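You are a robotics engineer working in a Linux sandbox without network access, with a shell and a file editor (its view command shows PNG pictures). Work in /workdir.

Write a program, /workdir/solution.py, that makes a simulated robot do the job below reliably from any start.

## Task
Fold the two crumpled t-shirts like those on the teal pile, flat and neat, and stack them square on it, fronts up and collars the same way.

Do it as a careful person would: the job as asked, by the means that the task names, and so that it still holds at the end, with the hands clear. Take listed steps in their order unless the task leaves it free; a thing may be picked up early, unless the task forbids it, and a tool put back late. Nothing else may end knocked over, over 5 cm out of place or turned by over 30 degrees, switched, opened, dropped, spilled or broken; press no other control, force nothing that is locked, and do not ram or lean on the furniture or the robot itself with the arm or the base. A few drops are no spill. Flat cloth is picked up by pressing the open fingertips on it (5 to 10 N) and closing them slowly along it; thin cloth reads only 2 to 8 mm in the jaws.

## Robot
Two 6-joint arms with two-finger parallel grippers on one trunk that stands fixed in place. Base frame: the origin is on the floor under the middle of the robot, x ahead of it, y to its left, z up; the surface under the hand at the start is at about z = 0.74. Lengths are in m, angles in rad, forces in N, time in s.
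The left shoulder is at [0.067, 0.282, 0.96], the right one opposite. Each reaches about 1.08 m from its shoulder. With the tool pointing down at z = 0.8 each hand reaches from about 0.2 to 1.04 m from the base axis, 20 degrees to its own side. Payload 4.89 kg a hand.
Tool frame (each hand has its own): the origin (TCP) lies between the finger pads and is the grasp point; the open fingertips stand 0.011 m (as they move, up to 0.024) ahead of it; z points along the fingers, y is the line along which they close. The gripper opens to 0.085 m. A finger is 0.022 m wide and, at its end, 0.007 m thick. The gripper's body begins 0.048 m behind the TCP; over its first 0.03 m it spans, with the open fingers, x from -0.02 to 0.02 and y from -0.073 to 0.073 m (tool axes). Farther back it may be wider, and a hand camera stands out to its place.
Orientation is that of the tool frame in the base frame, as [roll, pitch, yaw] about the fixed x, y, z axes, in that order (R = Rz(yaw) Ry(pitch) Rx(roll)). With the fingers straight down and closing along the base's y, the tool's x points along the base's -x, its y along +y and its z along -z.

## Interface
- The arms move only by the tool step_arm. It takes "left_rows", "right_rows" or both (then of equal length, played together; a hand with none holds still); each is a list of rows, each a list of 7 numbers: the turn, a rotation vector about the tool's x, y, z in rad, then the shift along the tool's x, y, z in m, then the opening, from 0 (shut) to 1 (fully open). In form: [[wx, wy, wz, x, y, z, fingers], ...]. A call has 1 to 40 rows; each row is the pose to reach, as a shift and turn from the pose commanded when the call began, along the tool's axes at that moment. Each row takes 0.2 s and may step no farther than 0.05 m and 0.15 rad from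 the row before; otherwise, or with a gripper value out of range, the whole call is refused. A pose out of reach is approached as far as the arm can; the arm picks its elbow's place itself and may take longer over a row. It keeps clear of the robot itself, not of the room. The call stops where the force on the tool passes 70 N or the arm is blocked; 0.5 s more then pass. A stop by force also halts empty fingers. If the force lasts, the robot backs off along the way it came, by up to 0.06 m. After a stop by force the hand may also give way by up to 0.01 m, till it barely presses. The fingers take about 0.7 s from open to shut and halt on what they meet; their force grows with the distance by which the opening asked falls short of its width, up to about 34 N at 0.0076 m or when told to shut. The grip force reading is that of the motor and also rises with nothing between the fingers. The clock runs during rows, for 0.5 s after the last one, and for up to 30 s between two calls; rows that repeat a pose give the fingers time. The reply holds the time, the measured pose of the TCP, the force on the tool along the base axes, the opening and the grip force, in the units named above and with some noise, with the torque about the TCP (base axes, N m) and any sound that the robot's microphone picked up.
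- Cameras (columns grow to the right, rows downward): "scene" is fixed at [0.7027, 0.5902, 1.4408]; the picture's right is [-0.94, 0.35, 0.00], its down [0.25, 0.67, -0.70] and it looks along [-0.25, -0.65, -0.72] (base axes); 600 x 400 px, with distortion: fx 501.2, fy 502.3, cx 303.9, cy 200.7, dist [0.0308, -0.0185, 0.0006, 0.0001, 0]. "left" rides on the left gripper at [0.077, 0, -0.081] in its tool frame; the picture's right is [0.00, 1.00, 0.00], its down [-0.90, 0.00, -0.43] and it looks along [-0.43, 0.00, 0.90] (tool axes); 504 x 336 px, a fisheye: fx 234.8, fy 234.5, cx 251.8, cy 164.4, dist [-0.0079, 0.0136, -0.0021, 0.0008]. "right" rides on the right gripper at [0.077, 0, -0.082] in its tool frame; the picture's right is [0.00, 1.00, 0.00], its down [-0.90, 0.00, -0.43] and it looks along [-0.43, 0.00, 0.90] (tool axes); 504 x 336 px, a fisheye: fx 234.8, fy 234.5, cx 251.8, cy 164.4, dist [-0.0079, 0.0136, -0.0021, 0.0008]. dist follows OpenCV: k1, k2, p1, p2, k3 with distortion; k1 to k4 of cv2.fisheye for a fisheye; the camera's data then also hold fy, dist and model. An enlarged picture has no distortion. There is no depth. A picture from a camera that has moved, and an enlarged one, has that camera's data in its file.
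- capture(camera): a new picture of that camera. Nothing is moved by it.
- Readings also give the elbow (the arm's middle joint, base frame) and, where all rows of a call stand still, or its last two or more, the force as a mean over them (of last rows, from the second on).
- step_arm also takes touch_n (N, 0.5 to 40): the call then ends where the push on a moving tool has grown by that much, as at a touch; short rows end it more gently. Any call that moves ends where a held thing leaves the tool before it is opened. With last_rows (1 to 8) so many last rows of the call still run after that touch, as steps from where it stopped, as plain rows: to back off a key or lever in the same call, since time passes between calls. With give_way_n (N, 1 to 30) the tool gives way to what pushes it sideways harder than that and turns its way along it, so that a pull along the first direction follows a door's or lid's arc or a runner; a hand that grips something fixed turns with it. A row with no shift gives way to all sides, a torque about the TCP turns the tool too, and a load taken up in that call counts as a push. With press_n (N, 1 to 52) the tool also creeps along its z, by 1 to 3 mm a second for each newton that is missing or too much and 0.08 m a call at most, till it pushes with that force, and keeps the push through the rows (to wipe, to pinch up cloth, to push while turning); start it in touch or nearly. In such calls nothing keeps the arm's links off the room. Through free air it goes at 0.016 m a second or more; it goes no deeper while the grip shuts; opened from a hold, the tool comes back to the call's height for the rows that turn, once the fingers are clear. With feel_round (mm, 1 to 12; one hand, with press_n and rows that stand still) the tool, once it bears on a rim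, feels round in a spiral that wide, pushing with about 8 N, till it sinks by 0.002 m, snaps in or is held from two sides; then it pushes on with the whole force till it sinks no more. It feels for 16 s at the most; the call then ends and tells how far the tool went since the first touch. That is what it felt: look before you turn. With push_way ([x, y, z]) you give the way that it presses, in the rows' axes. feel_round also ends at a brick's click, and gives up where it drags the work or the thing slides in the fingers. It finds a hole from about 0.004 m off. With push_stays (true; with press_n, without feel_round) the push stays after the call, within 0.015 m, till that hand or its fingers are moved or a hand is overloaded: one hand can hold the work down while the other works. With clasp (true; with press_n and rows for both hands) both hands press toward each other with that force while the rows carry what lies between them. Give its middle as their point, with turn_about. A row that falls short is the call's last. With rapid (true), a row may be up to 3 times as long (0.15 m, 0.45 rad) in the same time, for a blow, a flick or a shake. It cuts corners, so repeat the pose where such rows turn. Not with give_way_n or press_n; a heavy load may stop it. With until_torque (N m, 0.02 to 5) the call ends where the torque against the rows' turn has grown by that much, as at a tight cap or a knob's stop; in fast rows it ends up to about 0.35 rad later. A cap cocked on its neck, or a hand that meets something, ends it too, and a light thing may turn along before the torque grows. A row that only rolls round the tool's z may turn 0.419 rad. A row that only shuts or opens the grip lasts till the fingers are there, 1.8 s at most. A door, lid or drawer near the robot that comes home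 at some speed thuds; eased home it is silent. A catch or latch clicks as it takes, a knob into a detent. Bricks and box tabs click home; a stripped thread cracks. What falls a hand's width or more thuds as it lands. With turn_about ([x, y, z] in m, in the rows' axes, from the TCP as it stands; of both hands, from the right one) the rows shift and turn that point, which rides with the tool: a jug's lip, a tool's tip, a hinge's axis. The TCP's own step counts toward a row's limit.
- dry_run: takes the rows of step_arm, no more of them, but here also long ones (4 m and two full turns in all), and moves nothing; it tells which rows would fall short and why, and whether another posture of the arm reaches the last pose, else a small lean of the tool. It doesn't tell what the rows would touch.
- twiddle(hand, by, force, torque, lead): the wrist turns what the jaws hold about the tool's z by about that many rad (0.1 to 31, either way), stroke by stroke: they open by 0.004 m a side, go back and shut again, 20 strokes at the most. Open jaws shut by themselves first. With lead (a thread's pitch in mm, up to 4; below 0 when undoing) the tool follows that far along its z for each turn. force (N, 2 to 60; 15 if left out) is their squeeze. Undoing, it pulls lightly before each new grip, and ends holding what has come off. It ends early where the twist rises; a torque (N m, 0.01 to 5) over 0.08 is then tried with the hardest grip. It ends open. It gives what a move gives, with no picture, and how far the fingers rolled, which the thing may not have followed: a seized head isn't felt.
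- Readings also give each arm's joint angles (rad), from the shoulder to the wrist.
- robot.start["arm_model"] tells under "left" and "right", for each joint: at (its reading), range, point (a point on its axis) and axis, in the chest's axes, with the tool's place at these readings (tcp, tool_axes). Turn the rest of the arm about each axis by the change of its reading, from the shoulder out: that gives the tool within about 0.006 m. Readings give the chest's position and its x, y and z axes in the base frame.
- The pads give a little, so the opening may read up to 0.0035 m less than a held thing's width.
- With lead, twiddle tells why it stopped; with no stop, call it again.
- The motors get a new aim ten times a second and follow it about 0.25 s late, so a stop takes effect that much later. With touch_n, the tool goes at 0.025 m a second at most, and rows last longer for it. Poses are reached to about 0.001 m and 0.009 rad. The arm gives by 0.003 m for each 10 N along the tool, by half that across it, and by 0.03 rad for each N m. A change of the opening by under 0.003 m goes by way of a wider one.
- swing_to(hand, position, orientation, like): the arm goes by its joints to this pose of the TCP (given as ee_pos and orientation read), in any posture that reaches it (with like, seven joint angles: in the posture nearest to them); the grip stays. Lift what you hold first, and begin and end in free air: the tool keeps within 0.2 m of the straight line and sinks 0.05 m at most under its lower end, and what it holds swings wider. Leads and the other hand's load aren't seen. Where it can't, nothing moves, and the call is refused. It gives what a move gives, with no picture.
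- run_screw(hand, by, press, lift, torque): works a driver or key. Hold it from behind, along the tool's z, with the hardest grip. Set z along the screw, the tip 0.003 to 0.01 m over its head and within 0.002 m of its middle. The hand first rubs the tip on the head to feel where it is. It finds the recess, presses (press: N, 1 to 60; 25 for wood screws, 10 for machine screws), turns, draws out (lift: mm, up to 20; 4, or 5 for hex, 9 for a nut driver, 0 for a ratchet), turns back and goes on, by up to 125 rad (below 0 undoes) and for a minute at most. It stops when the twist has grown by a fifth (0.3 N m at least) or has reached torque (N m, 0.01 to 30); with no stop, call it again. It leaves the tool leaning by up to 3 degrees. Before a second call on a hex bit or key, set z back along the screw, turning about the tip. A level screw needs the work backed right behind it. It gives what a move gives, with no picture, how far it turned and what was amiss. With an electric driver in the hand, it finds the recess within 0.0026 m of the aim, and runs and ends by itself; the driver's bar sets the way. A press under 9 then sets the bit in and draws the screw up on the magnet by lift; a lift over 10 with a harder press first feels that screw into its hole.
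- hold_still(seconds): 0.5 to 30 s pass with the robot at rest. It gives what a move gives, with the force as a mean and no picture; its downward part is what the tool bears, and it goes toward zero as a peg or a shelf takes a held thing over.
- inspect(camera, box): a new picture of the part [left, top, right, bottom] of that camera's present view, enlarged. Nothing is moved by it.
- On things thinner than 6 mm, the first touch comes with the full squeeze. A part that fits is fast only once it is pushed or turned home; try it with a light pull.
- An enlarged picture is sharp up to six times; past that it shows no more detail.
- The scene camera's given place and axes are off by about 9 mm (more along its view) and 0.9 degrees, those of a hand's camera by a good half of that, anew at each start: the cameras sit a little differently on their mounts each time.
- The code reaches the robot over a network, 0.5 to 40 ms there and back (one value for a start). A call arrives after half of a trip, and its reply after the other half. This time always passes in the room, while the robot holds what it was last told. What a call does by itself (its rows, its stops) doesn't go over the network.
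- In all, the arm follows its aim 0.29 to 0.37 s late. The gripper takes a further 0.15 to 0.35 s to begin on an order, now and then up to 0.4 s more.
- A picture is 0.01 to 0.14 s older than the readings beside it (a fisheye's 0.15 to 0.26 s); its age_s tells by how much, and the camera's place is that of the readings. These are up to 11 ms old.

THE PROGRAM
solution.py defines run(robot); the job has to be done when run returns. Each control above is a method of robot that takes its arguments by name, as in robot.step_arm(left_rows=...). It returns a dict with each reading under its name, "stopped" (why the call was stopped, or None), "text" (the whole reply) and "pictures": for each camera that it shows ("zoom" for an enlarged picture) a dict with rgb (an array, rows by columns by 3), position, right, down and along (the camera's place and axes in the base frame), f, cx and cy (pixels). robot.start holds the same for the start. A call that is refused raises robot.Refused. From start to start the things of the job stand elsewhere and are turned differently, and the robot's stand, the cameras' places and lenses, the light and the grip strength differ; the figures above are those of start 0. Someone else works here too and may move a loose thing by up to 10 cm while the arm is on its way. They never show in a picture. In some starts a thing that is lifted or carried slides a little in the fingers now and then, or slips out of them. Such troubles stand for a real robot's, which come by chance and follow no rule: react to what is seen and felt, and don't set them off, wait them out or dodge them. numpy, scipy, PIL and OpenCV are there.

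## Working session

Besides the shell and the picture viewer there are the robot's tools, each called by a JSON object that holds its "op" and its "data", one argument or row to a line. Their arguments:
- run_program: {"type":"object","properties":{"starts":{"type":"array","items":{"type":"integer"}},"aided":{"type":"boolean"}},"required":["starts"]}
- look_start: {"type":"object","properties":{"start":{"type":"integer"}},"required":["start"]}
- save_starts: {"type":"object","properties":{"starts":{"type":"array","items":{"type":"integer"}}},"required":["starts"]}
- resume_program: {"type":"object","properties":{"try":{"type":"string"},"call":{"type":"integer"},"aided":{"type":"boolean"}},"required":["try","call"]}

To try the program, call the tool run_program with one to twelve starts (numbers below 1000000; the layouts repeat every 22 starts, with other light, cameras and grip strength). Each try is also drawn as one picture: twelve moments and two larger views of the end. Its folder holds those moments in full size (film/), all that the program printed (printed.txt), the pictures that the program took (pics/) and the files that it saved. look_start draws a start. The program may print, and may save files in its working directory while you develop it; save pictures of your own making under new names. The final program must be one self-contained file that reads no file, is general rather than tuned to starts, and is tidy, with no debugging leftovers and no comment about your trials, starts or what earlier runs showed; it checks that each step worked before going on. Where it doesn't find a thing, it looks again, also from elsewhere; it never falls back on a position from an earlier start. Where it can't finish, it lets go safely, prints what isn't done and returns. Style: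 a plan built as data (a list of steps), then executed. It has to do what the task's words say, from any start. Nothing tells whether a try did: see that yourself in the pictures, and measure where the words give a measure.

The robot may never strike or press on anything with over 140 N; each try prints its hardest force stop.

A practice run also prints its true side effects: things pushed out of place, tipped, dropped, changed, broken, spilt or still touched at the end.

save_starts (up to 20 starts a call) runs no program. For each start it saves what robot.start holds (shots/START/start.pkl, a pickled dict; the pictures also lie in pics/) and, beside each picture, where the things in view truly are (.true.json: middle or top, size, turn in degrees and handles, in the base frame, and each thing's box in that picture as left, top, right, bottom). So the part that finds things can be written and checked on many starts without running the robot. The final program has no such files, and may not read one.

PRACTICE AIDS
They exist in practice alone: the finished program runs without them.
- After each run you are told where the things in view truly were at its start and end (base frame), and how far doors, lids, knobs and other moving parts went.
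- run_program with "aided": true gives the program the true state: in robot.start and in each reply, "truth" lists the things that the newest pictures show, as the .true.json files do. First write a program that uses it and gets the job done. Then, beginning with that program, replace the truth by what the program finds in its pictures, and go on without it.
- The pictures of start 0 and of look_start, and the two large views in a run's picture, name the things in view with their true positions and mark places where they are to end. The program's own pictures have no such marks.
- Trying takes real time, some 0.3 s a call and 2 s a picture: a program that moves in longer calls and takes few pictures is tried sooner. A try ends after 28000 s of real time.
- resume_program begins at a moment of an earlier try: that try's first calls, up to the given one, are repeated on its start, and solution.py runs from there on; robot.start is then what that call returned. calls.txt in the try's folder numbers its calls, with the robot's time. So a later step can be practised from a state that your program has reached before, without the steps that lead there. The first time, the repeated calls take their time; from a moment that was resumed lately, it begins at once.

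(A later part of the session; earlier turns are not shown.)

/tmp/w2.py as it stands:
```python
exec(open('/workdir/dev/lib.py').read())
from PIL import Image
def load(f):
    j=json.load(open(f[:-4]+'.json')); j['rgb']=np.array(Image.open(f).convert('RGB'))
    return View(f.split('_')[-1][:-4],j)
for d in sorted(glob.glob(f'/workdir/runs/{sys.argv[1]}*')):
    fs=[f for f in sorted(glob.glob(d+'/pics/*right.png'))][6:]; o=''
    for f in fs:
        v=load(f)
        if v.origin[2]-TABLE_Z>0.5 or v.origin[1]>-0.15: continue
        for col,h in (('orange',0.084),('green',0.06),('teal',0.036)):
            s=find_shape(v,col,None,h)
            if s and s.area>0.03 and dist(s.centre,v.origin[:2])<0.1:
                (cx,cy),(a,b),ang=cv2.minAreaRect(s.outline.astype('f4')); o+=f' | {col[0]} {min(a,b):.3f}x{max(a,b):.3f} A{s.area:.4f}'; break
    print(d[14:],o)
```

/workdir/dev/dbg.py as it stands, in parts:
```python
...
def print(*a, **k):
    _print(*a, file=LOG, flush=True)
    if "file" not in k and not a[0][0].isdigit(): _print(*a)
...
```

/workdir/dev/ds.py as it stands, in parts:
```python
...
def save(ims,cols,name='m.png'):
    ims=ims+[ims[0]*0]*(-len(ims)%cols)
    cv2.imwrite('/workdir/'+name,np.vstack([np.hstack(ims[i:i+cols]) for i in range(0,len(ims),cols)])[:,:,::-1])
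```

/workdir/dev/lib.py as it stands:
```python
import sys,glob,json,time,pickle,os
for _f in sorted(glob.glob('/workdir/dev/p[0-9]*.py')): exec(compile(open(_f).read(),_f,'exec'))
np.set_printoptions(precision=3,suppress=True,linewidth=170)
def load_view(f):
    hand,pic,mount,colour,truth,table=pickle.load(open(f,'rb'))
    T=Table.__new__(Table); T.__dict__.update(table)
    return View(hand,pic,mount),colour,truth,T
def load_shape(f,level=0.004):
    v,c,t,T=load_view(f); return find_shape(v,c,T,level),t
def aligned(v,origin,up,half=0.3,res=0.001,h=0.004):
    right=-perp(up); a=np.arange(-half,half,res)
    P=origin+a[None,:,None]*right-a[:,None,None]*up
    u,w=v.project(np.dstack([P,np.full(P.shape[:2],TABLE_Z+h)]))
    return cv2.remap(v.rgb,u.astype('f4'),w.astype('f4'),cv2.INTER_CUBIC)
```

View /workdir/m.png

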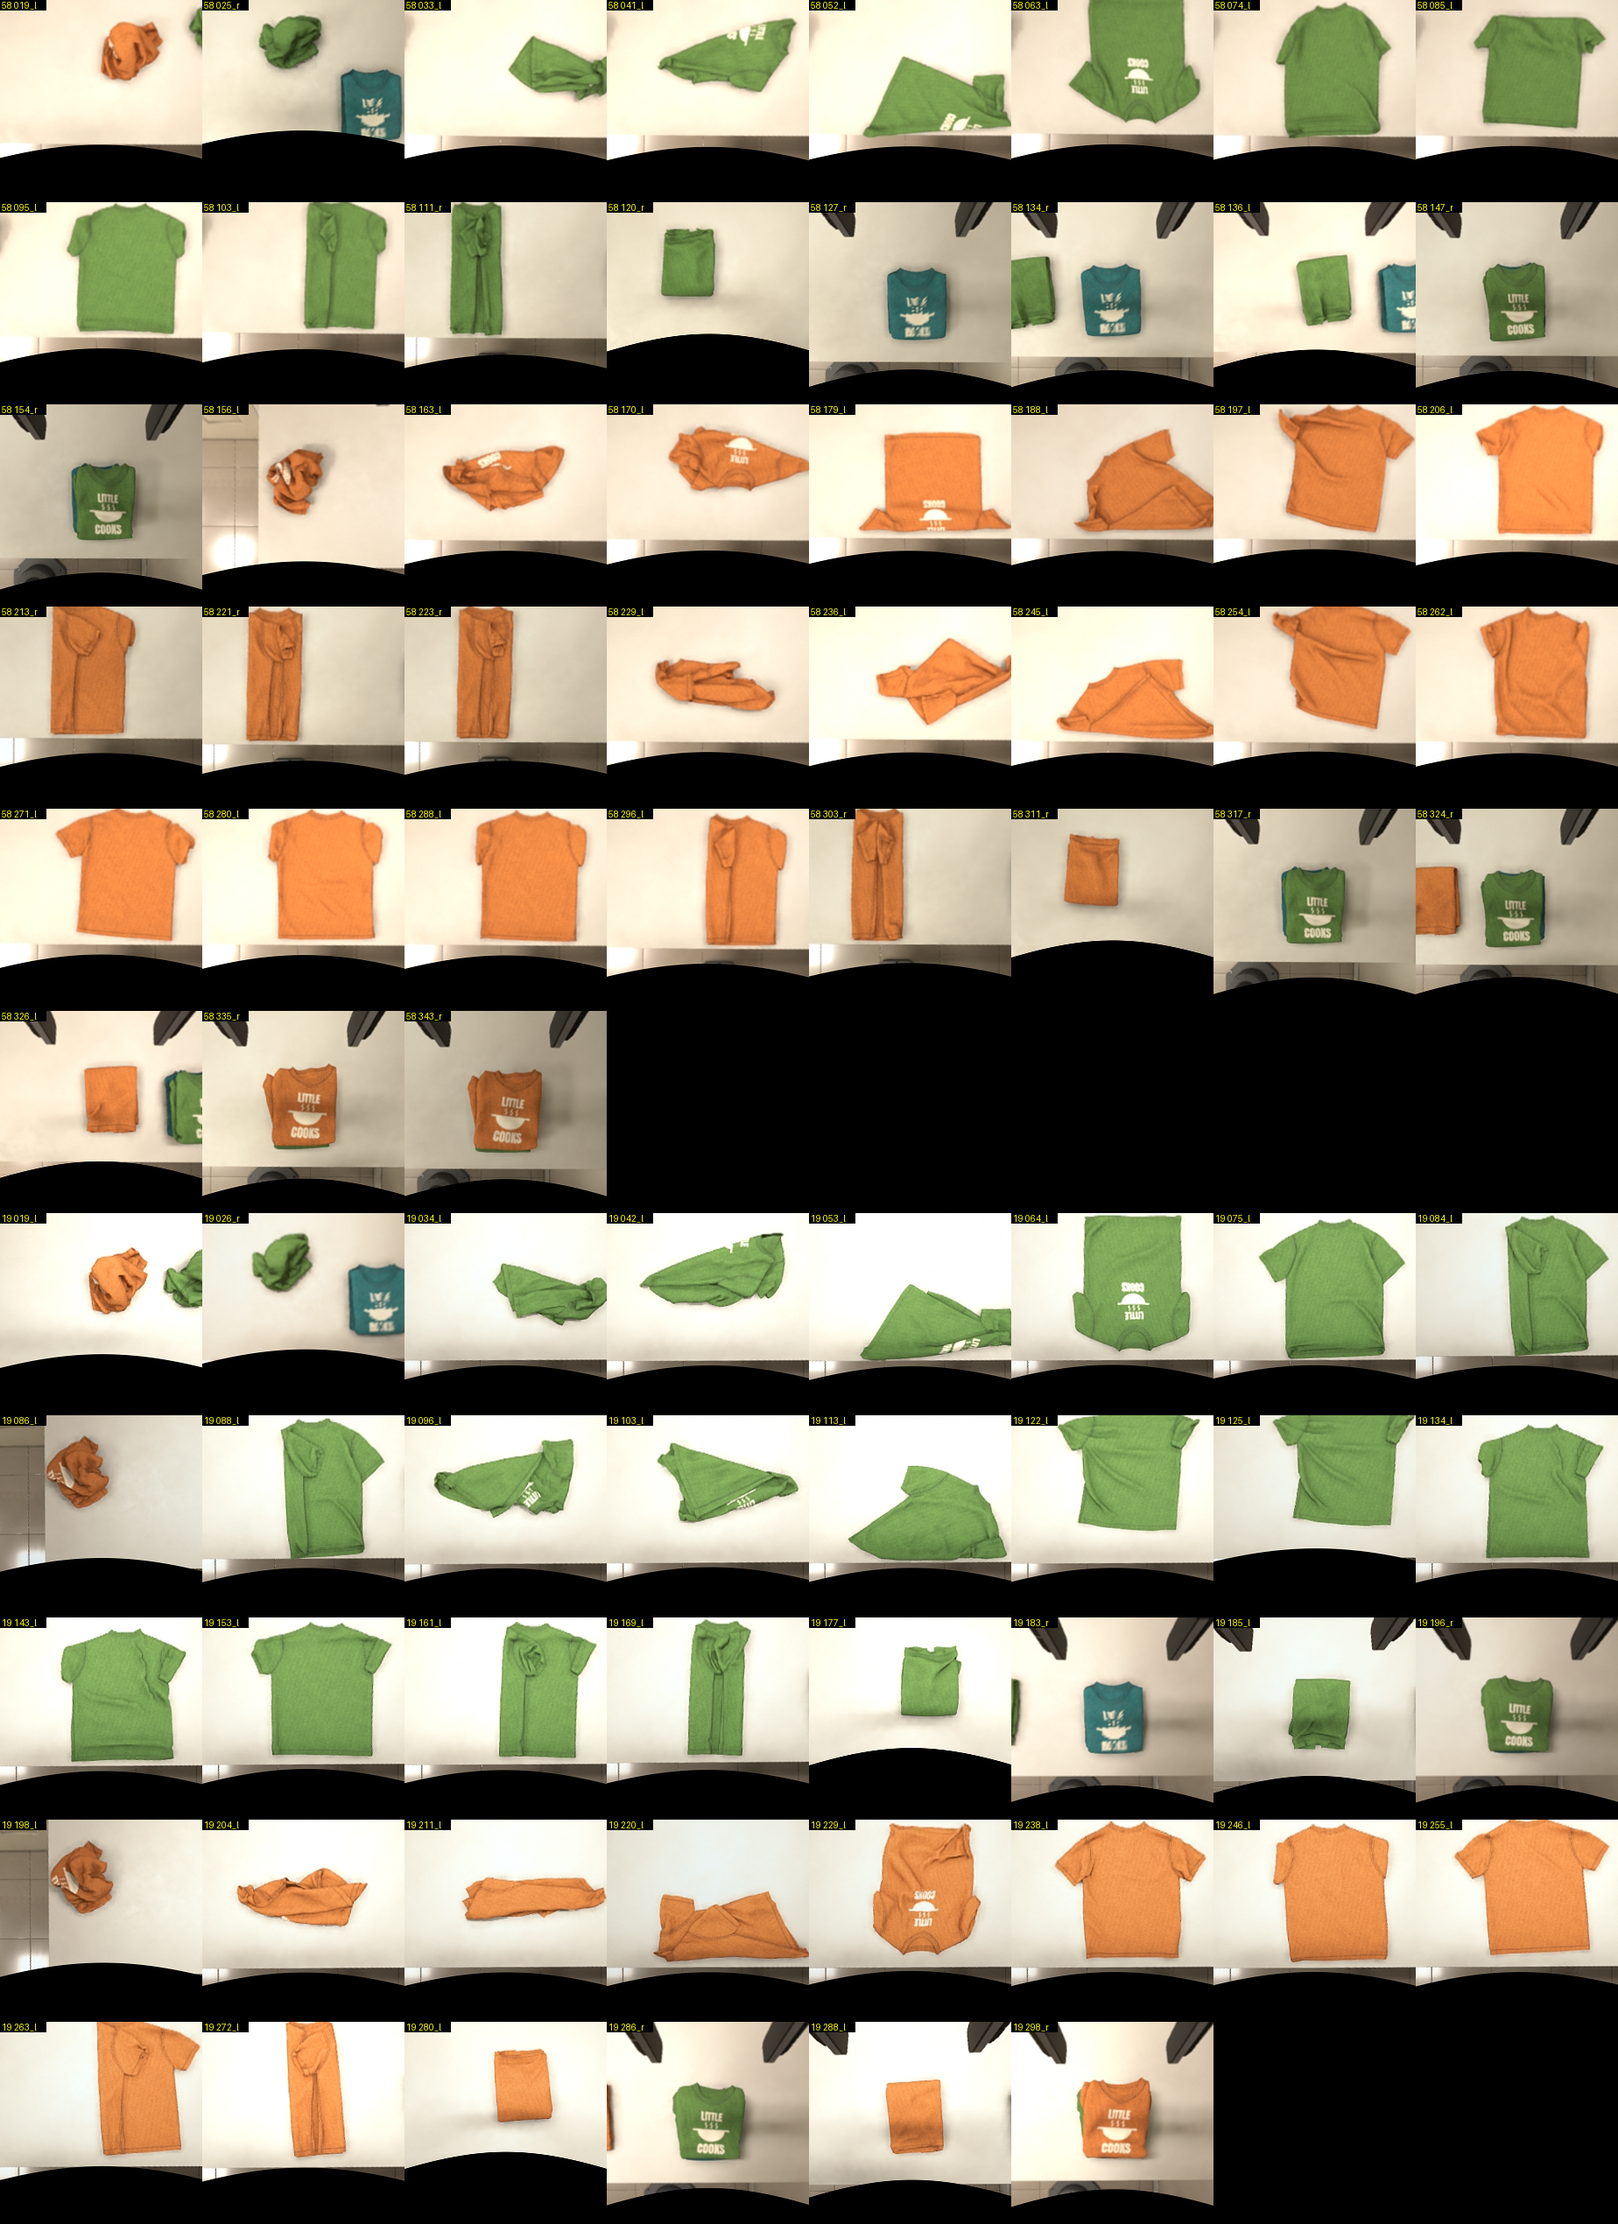

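```bash
cd /workdir && md5sum solution.py dev/v30/solution.py
```

```text
95cde95409b44a51ead5d5faa2957190  solution.py
95cde95409b44a51ead5d5faa2957190  dev/v30/solution.py
```

{"op": "run_program", "data": {
  "starts": [12,15,17,57,69,46]
}}

```text
start 12: the program ran to its end; ended at 391 s after 185 calls; force stops 0; side effects: none; picture: runs/031_start12/film.png
truly, at the start (base frame, m): orange t-shirt middle [0.61, 0.178, 0.774], its own corners (two of the hem, then the upper outer ends) [[0.528, 0.158, 0.742], [0.598, 0.18, 0.741], [0.663, 0.082, 0.741], [0.545, 0.238, 0.741]], the middle of its top edge [0.69, 0.166, 0.745], 18% lying open; green t-shirt middle [0.569, -0.187, 0.779], its own corners (two of the hem, then the upper outer ends) [[0.571, -0.234, 0.741], [0.543, -0.188, 0.742], [0.563, -0.101, 0.749], [0.63, -0.228, 0.741]], the middle of its top edge [0.549, -0.163, 0.813], 17% lying open; folded class t-shirt middle [0.48, -0.44, 0.771], turned -89.0 degrees; folded class t-shirt middle [0.49, -0.436, 0.75], turned -91.0 degrees
truly, at the end (base frame, m): orange t-shirt middle [0.476, -0.442, 0.817], its own corners (two of the hem, then the upper outer ends) [[0.56, -0.361, 0.797], [0.574, -0.494, 0.803], [0.507, -0.493, 0.815], [0.507, -0.394, 0.814]], the middle of its top edge [0.58, -0.458, 0.788], 27% lying open; green t-shirt middle [0.466, -0.44, 0.793], its own corners (two of the hem, then the upper outer ends) [[0.55, -0.393, 0.786], [0.569, -0.494, 0.786], [0.489, -0.42, 0.796], [0.485, -0.459, 0.791]], the middle of its top edge [0.581, -0.439, 0.783], 27% lying open; folded class t-shirt middle [0.48, -0.44, 0.771], turned -89.0 degrees; folded class t-shirt middle [0.49, -0.436, 0.75], turned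 -91.0 degrees
0 s: find the pile and the shirts
9 s: put the second shirt aside
30 s: lay the first shirt flat
138 s: fold one side of the first shirt
151 s: fold the other side of the first shirt
165 s: fold the first shirt in half
181 s: turn the first shirt to suit the pile
196 s: have the pile within reach
198 s: lay the first shirt on the pile
220 s: check the first shirt on the pile
the green shirt lies 4 mm and 1 degrees off the pile, and juts out by 6 mm
223 s: have the pile in its place
223 s: lay the second shirt flat
312 s: fold one side of the second shirt
322 s: fold the other side of the second shirt
335 s: fold the second shirt in half
351 s: turn the second shirt to suit the pile
364 s: have the pile within reach
366 s: lay the second shirt on the pile
386 s: check the second shirt on the pile
the orange shirt lies 3 mm and -2 degrees off the pile, and juts out by 14 mm
389 s: have the pile in its place
done

start 15: the program ran to its end; ended at 414 s after 199 calls; force stops 0; side effects: none; picture: runs/031_start15/film.png
truly, at the start (base frame, m): orange t-shirt middle [0.618, 0.215, 0.774], its own corners (two of the hem, then the upper outer ends) [[0.543, 0.175, 0.742], [0.605, 0.214, 0.741], [0.693, 0.136, 0.741], [0.539, 0.256, 0.741]], the middle of its top edge [0.698, 0.224, 0.745], 19% lying open; green t-shirt middle [0.661, -0.133, 0.778], its own corners (two of the hem, then the upper outer ends) [[0.646, -0.177, 0.741], [0.636, -0.125, 0.742], [0.687, -0.051, 0.749], [0.702, -0.194, 0.741]], the middle of its top edge [0.651, -0.103, 0.813], 17% lying open; folded class t-shirt middle [0.48, -0.439, 0.771], turned -89.0 degrees; folded class t-shirt middle [0.49, -0.435, 0.75], turned -91.0 degrees
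truly, at the end (base frame, m): orange t-shirt middle [0.486, -0.443, 0.817], its own corners (two of the hem, then the upper outer ends) [[0.583, -0.386, 0.806], [0.59, -0.491, 0.802], [0.526, -0.471, 0.813], [0.514, -0.393, 0.814]], the middle of its top edge [0.589, -0.44, 0.799], 26% lying open; green t-shirt middle [0.483, -0.43, 0.793], its own corners (two of the hem, then the upper outer ends) [[0.589, -0.322, 0.776], [0.585, -0.485, 0.788], [0.51, -0.5, 0.793], [0.502, -0.351, 0.795]], the middle of its top edge [0.586, -0.438, 0.786], 27% lying open; folded class t-shirt middle [0.48, -0.439, 0.771], turned -89.0 degrees; folded class t-shirt middle [0.49, -0.435, 0.75], turned -91.0 degrees
0 s: find the pile and the shirts
9 s: put the second shirt aside
32 s: lay the first shirt flat
120 s: fold one side of the first shirt
131 s: fold the other side of the first shirt
145 s: fold the first shirt in half
158 s: turn the first shirt to suit the pile
172 s: have the pile within reach
174 s: lay the first shirt on the pile
192 s: check the first shirt on the pile
the green shirt lies 15 mm and 1 degrees off the pile, and juts out by 20 mm
195 s: have the pile in its place
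195 s: lay the second shirt flat
348 s: fold one side of the second shirt
359 s: fold the other side of the second shirt
372 s: fold the second shirt in half
386 s: turn the second shirt to suit the pile
388 s: have the pile within reach
390 s: lay the second shirt on the pile
410 s: check the second shirt on the pile
the orange shirt lies 13 mm and 1 degrees off the pile, and juts out by 3 mm
412 s: have the pile in its place
done

start 17: the program ran to its end; ended at 388 s after 189 calls; force stops 0; side effects: none; picture: runs/031_start17/film.png
truly, at the start (base frame, m): orange t-shirt middle [0.702, 0.258, 0.774], its own corners (two of the hem, then the upper outer ends) [[0.618, 0.247, 0.742], [0.69, 0.262, 0.741], [0.745, 0.158, 0.741], [0.642, 0.324, 0.741]], the middle of its top edge [0.78, 0.239, 0.745], 19% lying open; green t-shirt middle [0.749, -0.115, 0.779], its own corners (two of the hem, then the upper outer ends) [[0.75, -0.162, 0.741], [0.723, -0.115, 0.742], [0.746, -0.029, 0.749], [0.808, -0.158, 0.741]], the middle of its top edge [0.729, -0.09, 0.813], 17% lying open; folded class t-shirt middle [0.58, -0.39, 0.771], turned -89.0 degrees; folded class t-shirt middle [0.59, -0.386, 0.75], turned -91.0 degrees
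truly, at the end (base frame, m): orange t-shirt middle [0.581, -0.394, 0.82], its own corners (two of the hem, then the upper outer ends) [[0.677, -0.323, 0.817], [0.671, -0.428, 0.801], [0.614, -0.423, 0.826], [0.587, -0.339, 0.815]], the middle of its top edge [0.691, -0.391, 0.798], 26% lying open; green t-shirt middle [0.579, -0.397, 0.794], its own corners (two of the hem, then the upper outer ends) [[0.686, -0.339, 0.787], [0.656, -0.462, 0.785], [0.606, -0.435, 0.793], [0.624, -0.422, 0.8]], the middle of its top edge [0.686, -0.414, 0.783], 26% lying open; folded class t-shirt middle [0.58, -0.39, 0.771], turned -89.0 degrees; folded class t-shirt middle [0.59, -0.386, 0.75], turned -91.0 degrees
0 s: find the pile and the shirts
9 s: put the second shirt aside
28 s: lay the first shirt flat
113 s: fold one side of the first shirt
124 s: fold the other side of the first shirt
136 s: fold the first shirt in half
151 s: turn the first shirt to suit the pile
165 s: have the pile within reach
167 s: lay the first shirt on the pile
187 s: check the first shirt on the pile
the green shirt lies 12 mm and -5 degrees off the pile, and juts out by 15 mm
189 s: have the pile in its place
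189 s: lay the second shirt flat
309 s: fold one side of the second shirt
321 s: fold the other side of the second shirt
334 s: fold the second shirt in half
348 s: turn the second shirt to suit the pile
362 s: have the pile within reach
364 s: lay the second shirt on the pile
384 s: check the second shirt on the pile
the orange shirt lies 12 mm and -0 degrees off the pile, and juts out by 11 mm
386 s: have the pile in its place
done

start 57: the program ran to its end; ended at 394 s after 183 calls; force stops 0; side effects: none; picture: runs/031_start57/film.png
truly, at the start (base frame, m): orange t-shirt middle [0.78, 0.391, 0.774], its own corners (two of the hem, then the upper outer ends) [[0.706, 0.349, 0.742], [0.767, 0.39, 0.741], [0.857, 0.313, 0.741], [0.7, 0.43, 0.741]], the middle of its top edge [0.86, 0.402, 0.745], 19% lying open; green t-shirt middle [0.805, 0.034, 0.779], its own corners (two of the hem, then the upper outer ends) [[0.817, -0.011, 0.741], [0.78, 0.028, 0.742], [0.782, 0.117, 0.749], [0.873, 0.005, 0.741]], the middle of its top edge [0.78, 0.053, 0.813], 17% lying open; folded class t-shirt middle [0.58, -0.24, 0.771], turned -89.0 degrees; folded class t-shirt middle [0.59, -0.236, 0.75], turned -91.0 degrees
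truly, at the end (base frame, m): orange t-shirt middle [0.583, -0.241, 0.821], its own corners (two of the hem, then the upper outer ends) [[0.686, -0.183, 0.802], [0.683, -0.292, 0.806], [0.621, -0.29, 0.815], [0.601, -0.198, 0.826]], the middle of its top edge [0.679, -0.239, 0.797], 26% lying open; green t-shirt middle [0.575, -0.24, 0.795], its own corners (two of the hem, then the upper outer ends) [[0.681, -0.193, 0.789], [0.682, -0.287, 0.787], [0.616, -0.275, 0.792], [0.591, -0.176, 0.794]], the middle of its top edge [0.684, -0.237, 0.786], 25% lying open; folded class t-shirt middle [0.58, -0.24, 0.771], turned -89.0 degrees; folded class t-shirt middle [0.59, -0.236, 0.75], turned -91.0 degrees
0 s: find the pile and the shirts
10 s: put the second shirt aside
30 s: lay the first shirt flat
163 s: fold one side of the first shirt
175 s: fold the other side of the first shirt
189 s: fold the first shirt in half
204 s: turn the first shirt to suit the pile
205 s: have the pile within reach
208 s: lay the first shirt on the pile
228 s: check the first shirt on the pile
the green shirt lies 9 mm and -1 degrees off the pile, and juts out by 3 mm
230 s: have the pile in its place
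230 s: lay the second shirt flat
322 s: fold one side of the second shirt
334 s: fold the other side of the second shirt
349 s: fold the second shirt in half
363 s: turn the second shirt to suit the pile
365 s: have the pile within reach
367 s: lay the second shirt on the pile
389 s: check the second shirt on the pile
the orange shirt lies 9 mm and -0 degrees off the pile, and juts out by 8 mm
392 s: have the pile in its place
done

start 69: the program ran to its end; ended at 510 s after 249 calls; force stops 0; side effects: none; picture: runs/031_start69/film.png
truly, at the start (base frame, m): orange t-shirt middle [0.516, 0.194, 0.774], its own corners (two of the hem, then the upper outer ends) [[0.437, 0.164, 0.742], [0.504, 0.195, 0.741], [0.58, 0.105, 0.741], [0.444, 0.245, 0.741]], the middle of its top edge [0.597, 0.191, 0.745], 18% lying open; green t-shirt middle [0.59, -0.167, 0.778], its own corners (two of the hem, then the upper outer ends) [[0.583, -0.213, 0.741], [0.565, -0.162, 0.742], [0.603, -0.081, 0.749], [0.641, -0.22, 0.741]], the middle of its top edge [0.576, -0.139, 0.813], 16% lying open; folded class t-shirt middle [0.38, -0.44, 0.771], turned -89.0 degrees; folded class t-shirt middle [0.39, -0.436, 0.75], turned -91.0 degrees
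truly, at the end (base frame, m): orange t-shirt middle [0.391, -0.452, 0.813], its own corners (two of the hem, then the upper outer ends) [[0.459, -0.388, 0.794], [0.461, -0.53, 0.759], [0.483, -0.486, 0.799], [0.41, -0.377, 0.824]], the middle of its top edge [0.496, -0.444, 0.779], 30% lying open; green t-shirt middle [0.368, -0.435, 0.795], its own corners (two of the hem, then the upper outer ends) [[0.45, -0.378, 0.784], [0.459, -0.475, 0.783], [0.421, -0.472, 0.807], [0.392, -0.449, 0.794]], the middle of its top edge [0.486, -0.447, 0.786], 26% lying open; folded class t-shirt middle [0.38, -0.44, 0.771], turned -89.0 degrees; folded class t-shirt middle [0.39, -0.436, 0.75], turned -91.0 degrees
0 s: find the pile and the shirts
9 s: put the second shirt aside
32 s: lay the first shirt flat
102 s: fold one side of the first shirt
113 s: fold the other side of the first shirt
126 s: fold the first shirt in half
141 s: turn the first shirt to suit the pile
155 s: have the pile within reach
157 s: lay the first shirt on the pile
177 s: check the first shirt on the pile
the green shirt lies 4 mm and 7 degrees off the pile, and juts out by 27 mm
setback: it does not lie neat and square on the pile
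179 s: put the second shirt aside
181 s: lay the first shirt flat
276 s: fold one side of the first shirt
287 s: fold the other side of the first shirt
304 s: fold the first shirt in half
318 s: turn the first shirt to suit the pile
319 s: have the pile within reach
321 s: lay the first shirt on the pile
340 s: check the first shirt on the pile
the green shirt lies 10 mm and 1 degrees off the pile, and juts out by 15 mm
343 s: have the pile in its place
343 s: lay the second shirt flat
427 s: fold one side of the second shirt
439 s: fold the other side of the second shirt
452 s: fold the second shirt in half
466 s: turn the second shirt to suit the pile
480 s: have the pile within reach
482 s: lay the second shirt on the pile
506 s: check the second shirt on the pile
the orange shirt lies 15 mm and 1 degrees off the pile, and juts out by 20 mm
509 s: have the pile in its place
done

start 46: the program ran to its end; ended at 459 s after 215 calls; force stops 0; side effects: none; picture: runs/031_start46/film.png
truly, at the start (base frame, m): orange t-shirt middle [0.689, 0.056, 0.774], its own corners (two of the hem, then the upper outer ends) [[0.612, 0.022, 0.742], [0.677, 0.056, 0.741], [0.758, -0.029, 0.741], [0.614, 0.103, 0.741]], the middle of its top edge [0.77, 0.058, 0.745], 18% lying open; green t-shirt middle [0.742, -0.196, 0.778], its own corners (two of the hem, then the upper outer ends) [[0.739, -0.242, 0.741], [0.717, -0.194, 0.742], [0.746, -0.109, 0.749], [0.798, -0.243, 0.741]], the middle of its top edge [0.725, -0.17, 0.813], 17% lying open; folded class t-shirt middle [0.53, -0.489, 0.771], turned -89.0 degrees; folded class t-shirt middle [0.54, -0.485, 0.75], turned -91.0 degrees
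truly, at the end (base frame, m): orange t-shirt middle [0.547, -0.48, 0.821], its own corners (two of the hem, then the upper outer ends) [[0.622, -0.394, 0.77], [0.618, -0.527, 0.804], [0.58, -0.525, 0.824], [0.575, -0.391, 0.814]], the middle of its top edge [0.644, -0.508, 0.785], 28% lying open; green t-shirt middle [0.536, -0.492, 0.796], its own corners (two of the hem, then the upper outer ends) [[0.619, -0.408, 0.786], [0.615, -0.56, 0.783], [0.578, -0.516, 0.791], [0.569, -0.43, 0.798]], the middle of its top edge [0.649, -0.511, 0.778], 26% lying open; folded class t-shirt middle [0.53, -0.489, 0.771], turned -89.0 degrees; folded class t-shirt middle [0.54, -0.485, 0.75], turned -91.0 degrees
0 s: find the pile and the shirts
9 s: put the second shirt aside
29 s: lay the first shirt flat
setback: the cloth has slipped from a hand
55 s: lay the first shirt flat
186 s: fold one side of the first shirt
197 s: fold the other side of the first shirt
210 s: fold the first shirt in half
224 s: turn the first shirt to suit the pile
226 s: have the pile within reach
228 s: lay the first shirt on the pile
248 s: check the first shirt on the pile
the green shirt lies 15 mm and -0 degrees off the pile, and juts out by 6 mm
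251 s: have the pile in its place
251 s: lay the second shirt flat
380 s: fold one side of the second shirt
391 s: fold the other side of the second shirt
404 s: fold the second shirt in half
419 s: turn the second shirt to suit the pile
433 s: have the pile within reach
435 s: lay the second shirt on the pile
455 s: check the second shirt on the pile
the orange shirt lies 18 mm and -2 degrees off the pile, and juts out by 19 mm
458 s: have the pile in its place
done
```

```bash
cd /workdir && md5sum solution.py && python3 dev/fin.py 031 && python3 /tmp/w2.py 031
```

```text
95cde95409b44a51ead5d5faa2957190  solution.py
(1700, 2380)
031_start12  | t 0.181x0.217 A0.0367 | g 0.193x0.225 A0.0385 | g 0.193x0.225 A0.0387 | o 0.200x0.216 A0.0381
031_start15  | t 0.174x0.210 A0.0345 | g 0.193x0.212 A0.0361 | g 0.191x0.211 A0.0359 | o 0.181x0.209 A0.0342
031_start17  | t 0.176x0.214 A0.0354 | g 0.189x0.217 A0.0366 | g 0.192x0.216 A0.0367 | o 0.189x0.215 A0.0362
031_start46  | g 0.189x0.215 A0.0366 | g 0.188x0.218 A0.0367 | o 0.204x0.204 A0.0376
031_start57  | g 0.178x0.216 A0.0352 | g 0.178x0.216 A0.0353 | o 0.190x0.214 A0.0358
031_start69  | t 0.176x0.212 A0.0348 | g 0.213x0.216 A0.0386 | g 0.213x0.217 A0.0386 | t 0.177x0.212 A0.0348 | g 0.191x0.216 A0.0356 | g 0.190x0.218 A0.0357 | o 0.208x0.211 A0.0372
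```

View /workdir/m.png

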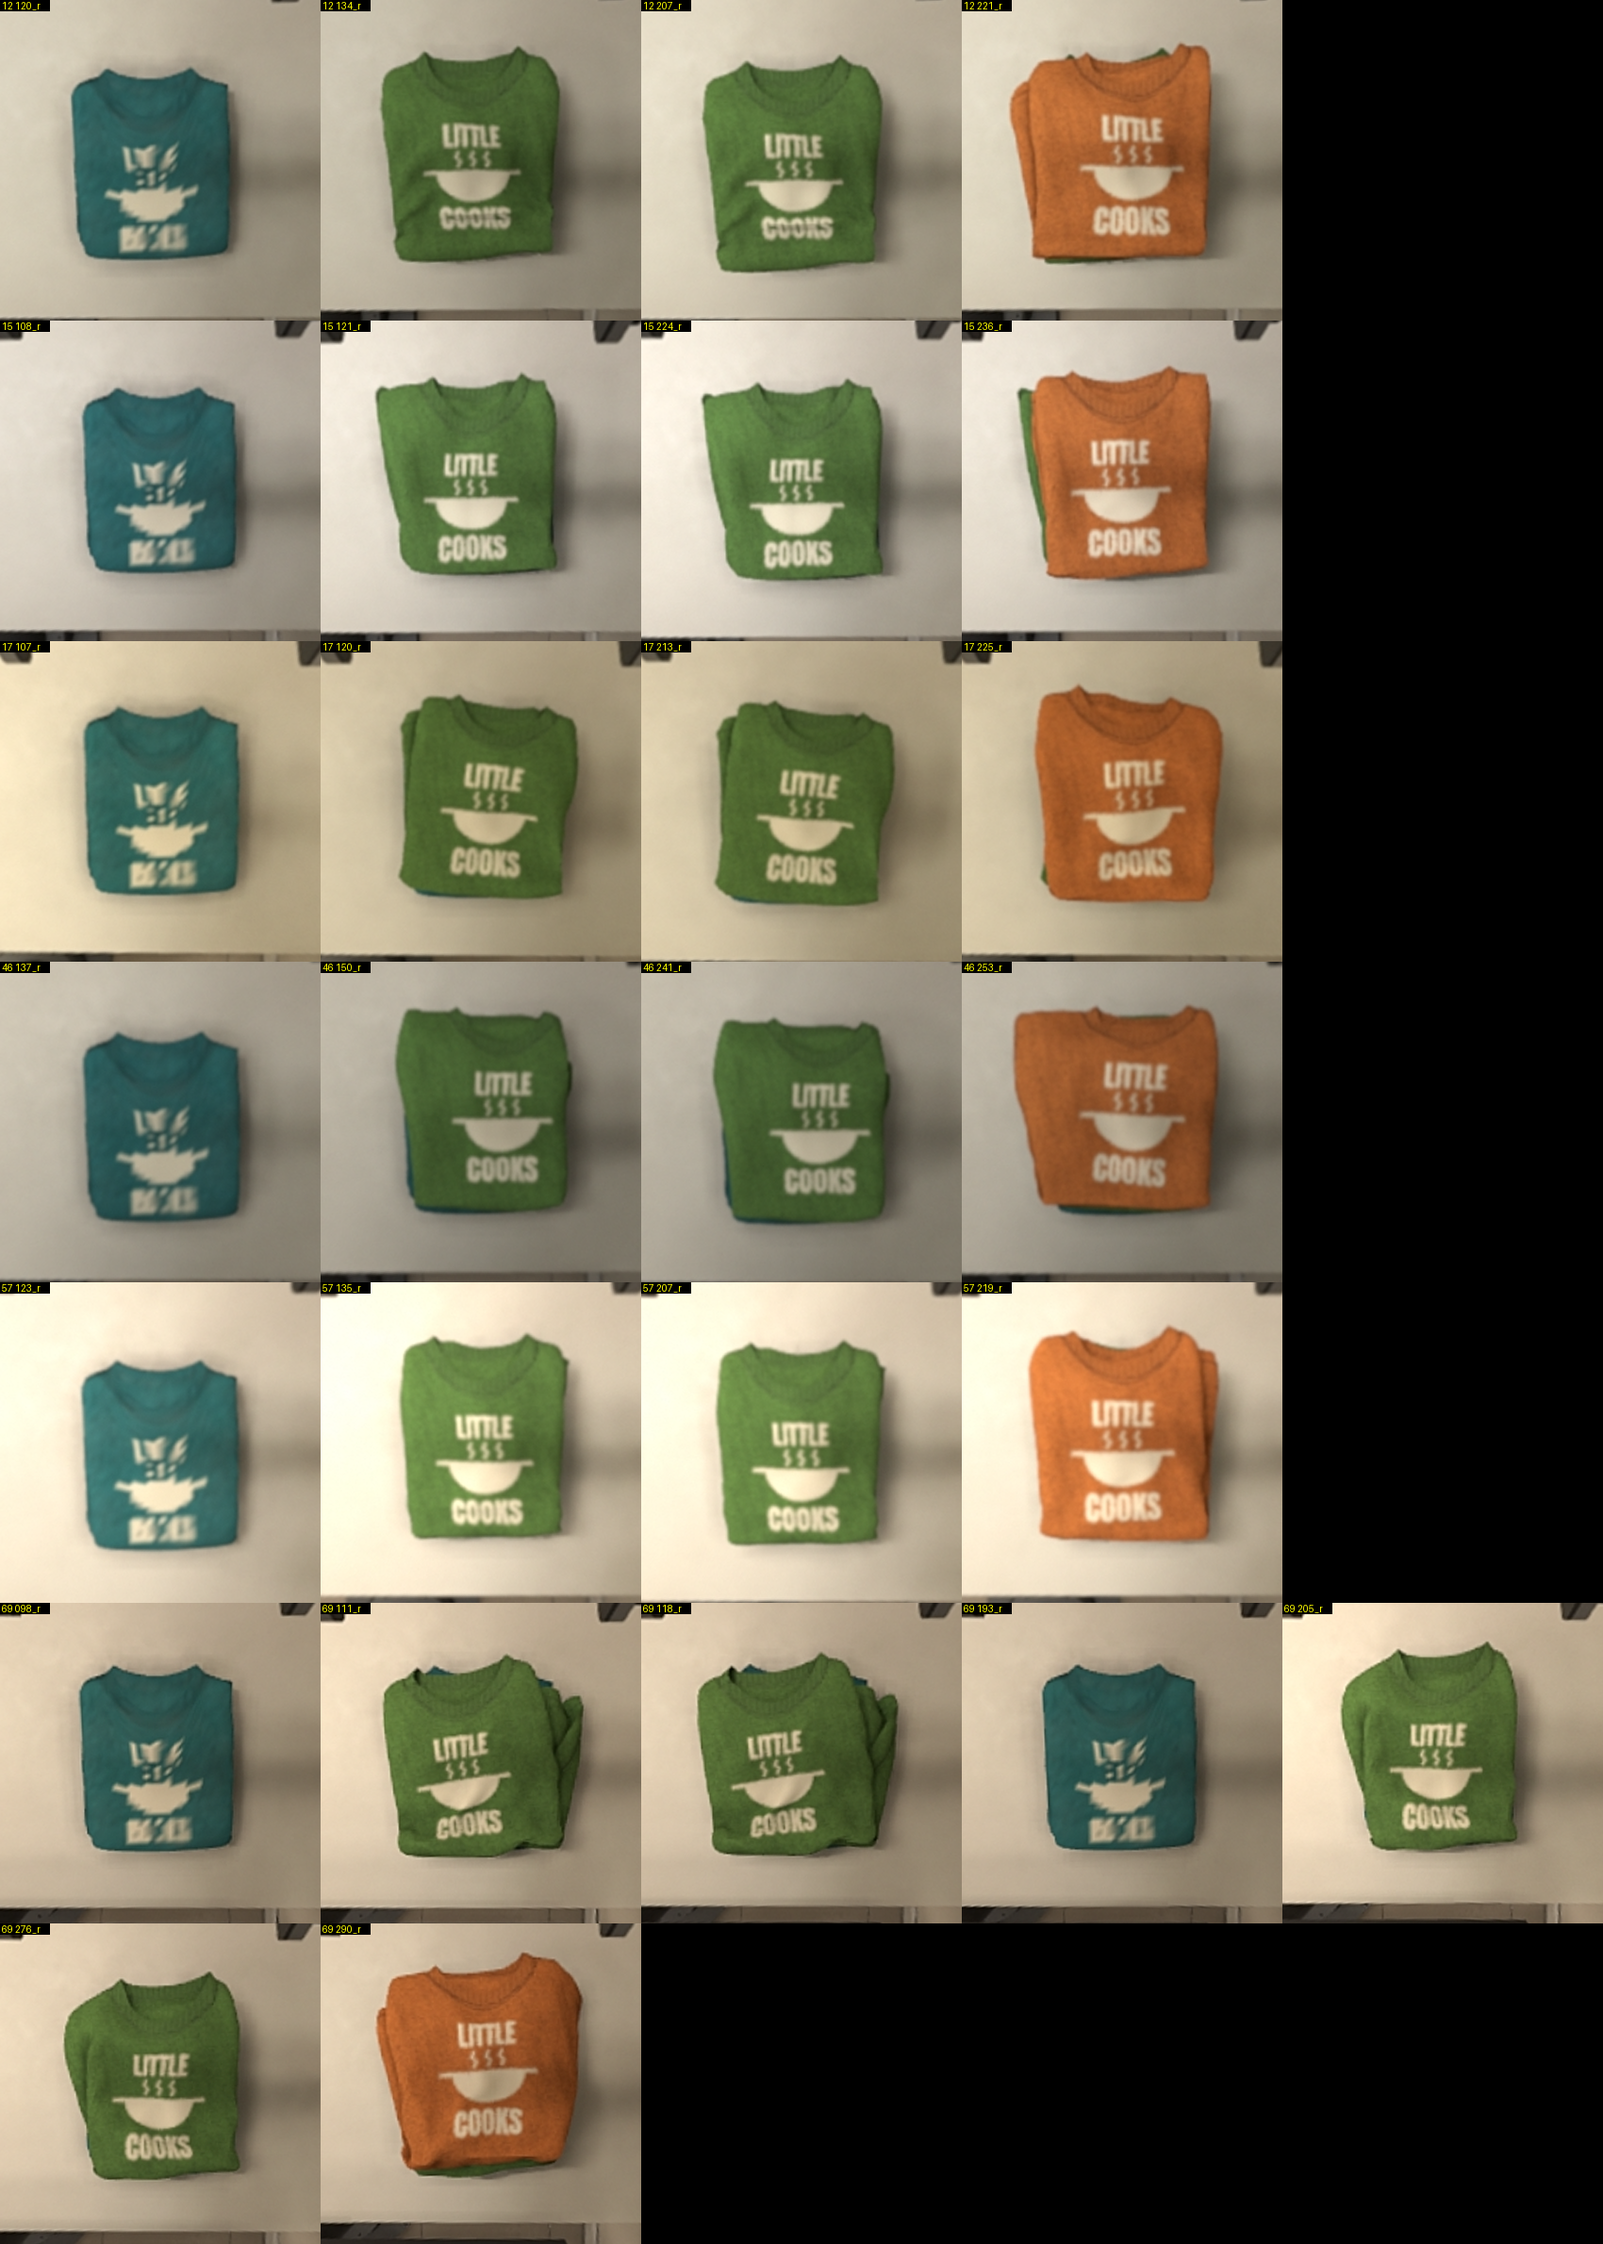

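```bash
cd /workdir && cat > /tmp/side.py <<'EOF'
import sys,glob,json,numpy as np
from PIL import Image, ImageDraw
ims=[]
for r in sys.argv[1:]:
  for d in sorted(glob.glob(f'/workdir/runs/{r}*')):
    im=Image.open(sorted(glob.glob(d+'/film/*.png'))[-1]).convert('RGB'); a=np.array(im).astype(float)
    m=(a[...,0]>1.45*a[...,1])&(a[...,0]>2.2*a[...,2])&(a[...,0]>90)|((a[...,1]>1.25*a[...,0])&(a[...,1]>1.5*a[...,2])&(a[...,1]>50))
    y,x=np.median(np.argwhere(m),0); s=im.size[0]/600*85
    c=im.crop((int(x-s),int(y-s*0.7),int(x+s),int(y+s*0.9))).resize((500,400),Image.LANCZOS)
    D=ImageDraw.Draw(c); D.rectangle([0,0,90,11],fill=0); D.text((2,0),d.split('/')[-1],fill=(255,255,0)); ims.append(c)
W=Image.new('RGB',(2000,400*((len(ims)+3)//4)))
for i,c in enumerate(ims): W.paste(c,(i%4*500,i//4*400))
W.save('/workdir/m.png'); print(im.size)
EOF
python3 /tmp/side.py 030 031
```

```text
numpy/_core/fromnumeric.py:3860: RuntimeWarning: Mean of empty slice.
  return _methods._mean(a, axis=axis, dtype=dtype,
numpy/_core/_methods.py:136: RuntimeWarning: invalid value encountered in divide
  ret = um.true_divide(
Traceback (most recent call last):
  File "/tmp/side.py", line 9, in <module>
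    c=im.crop((int(x-s),int(y-s*0.7),int(x+s),int(y+s*0.9))).resize((500,400),Image.LANCZOS)
               ~~~^^^^^
ValueError: cannot convert float NaN to integer
```

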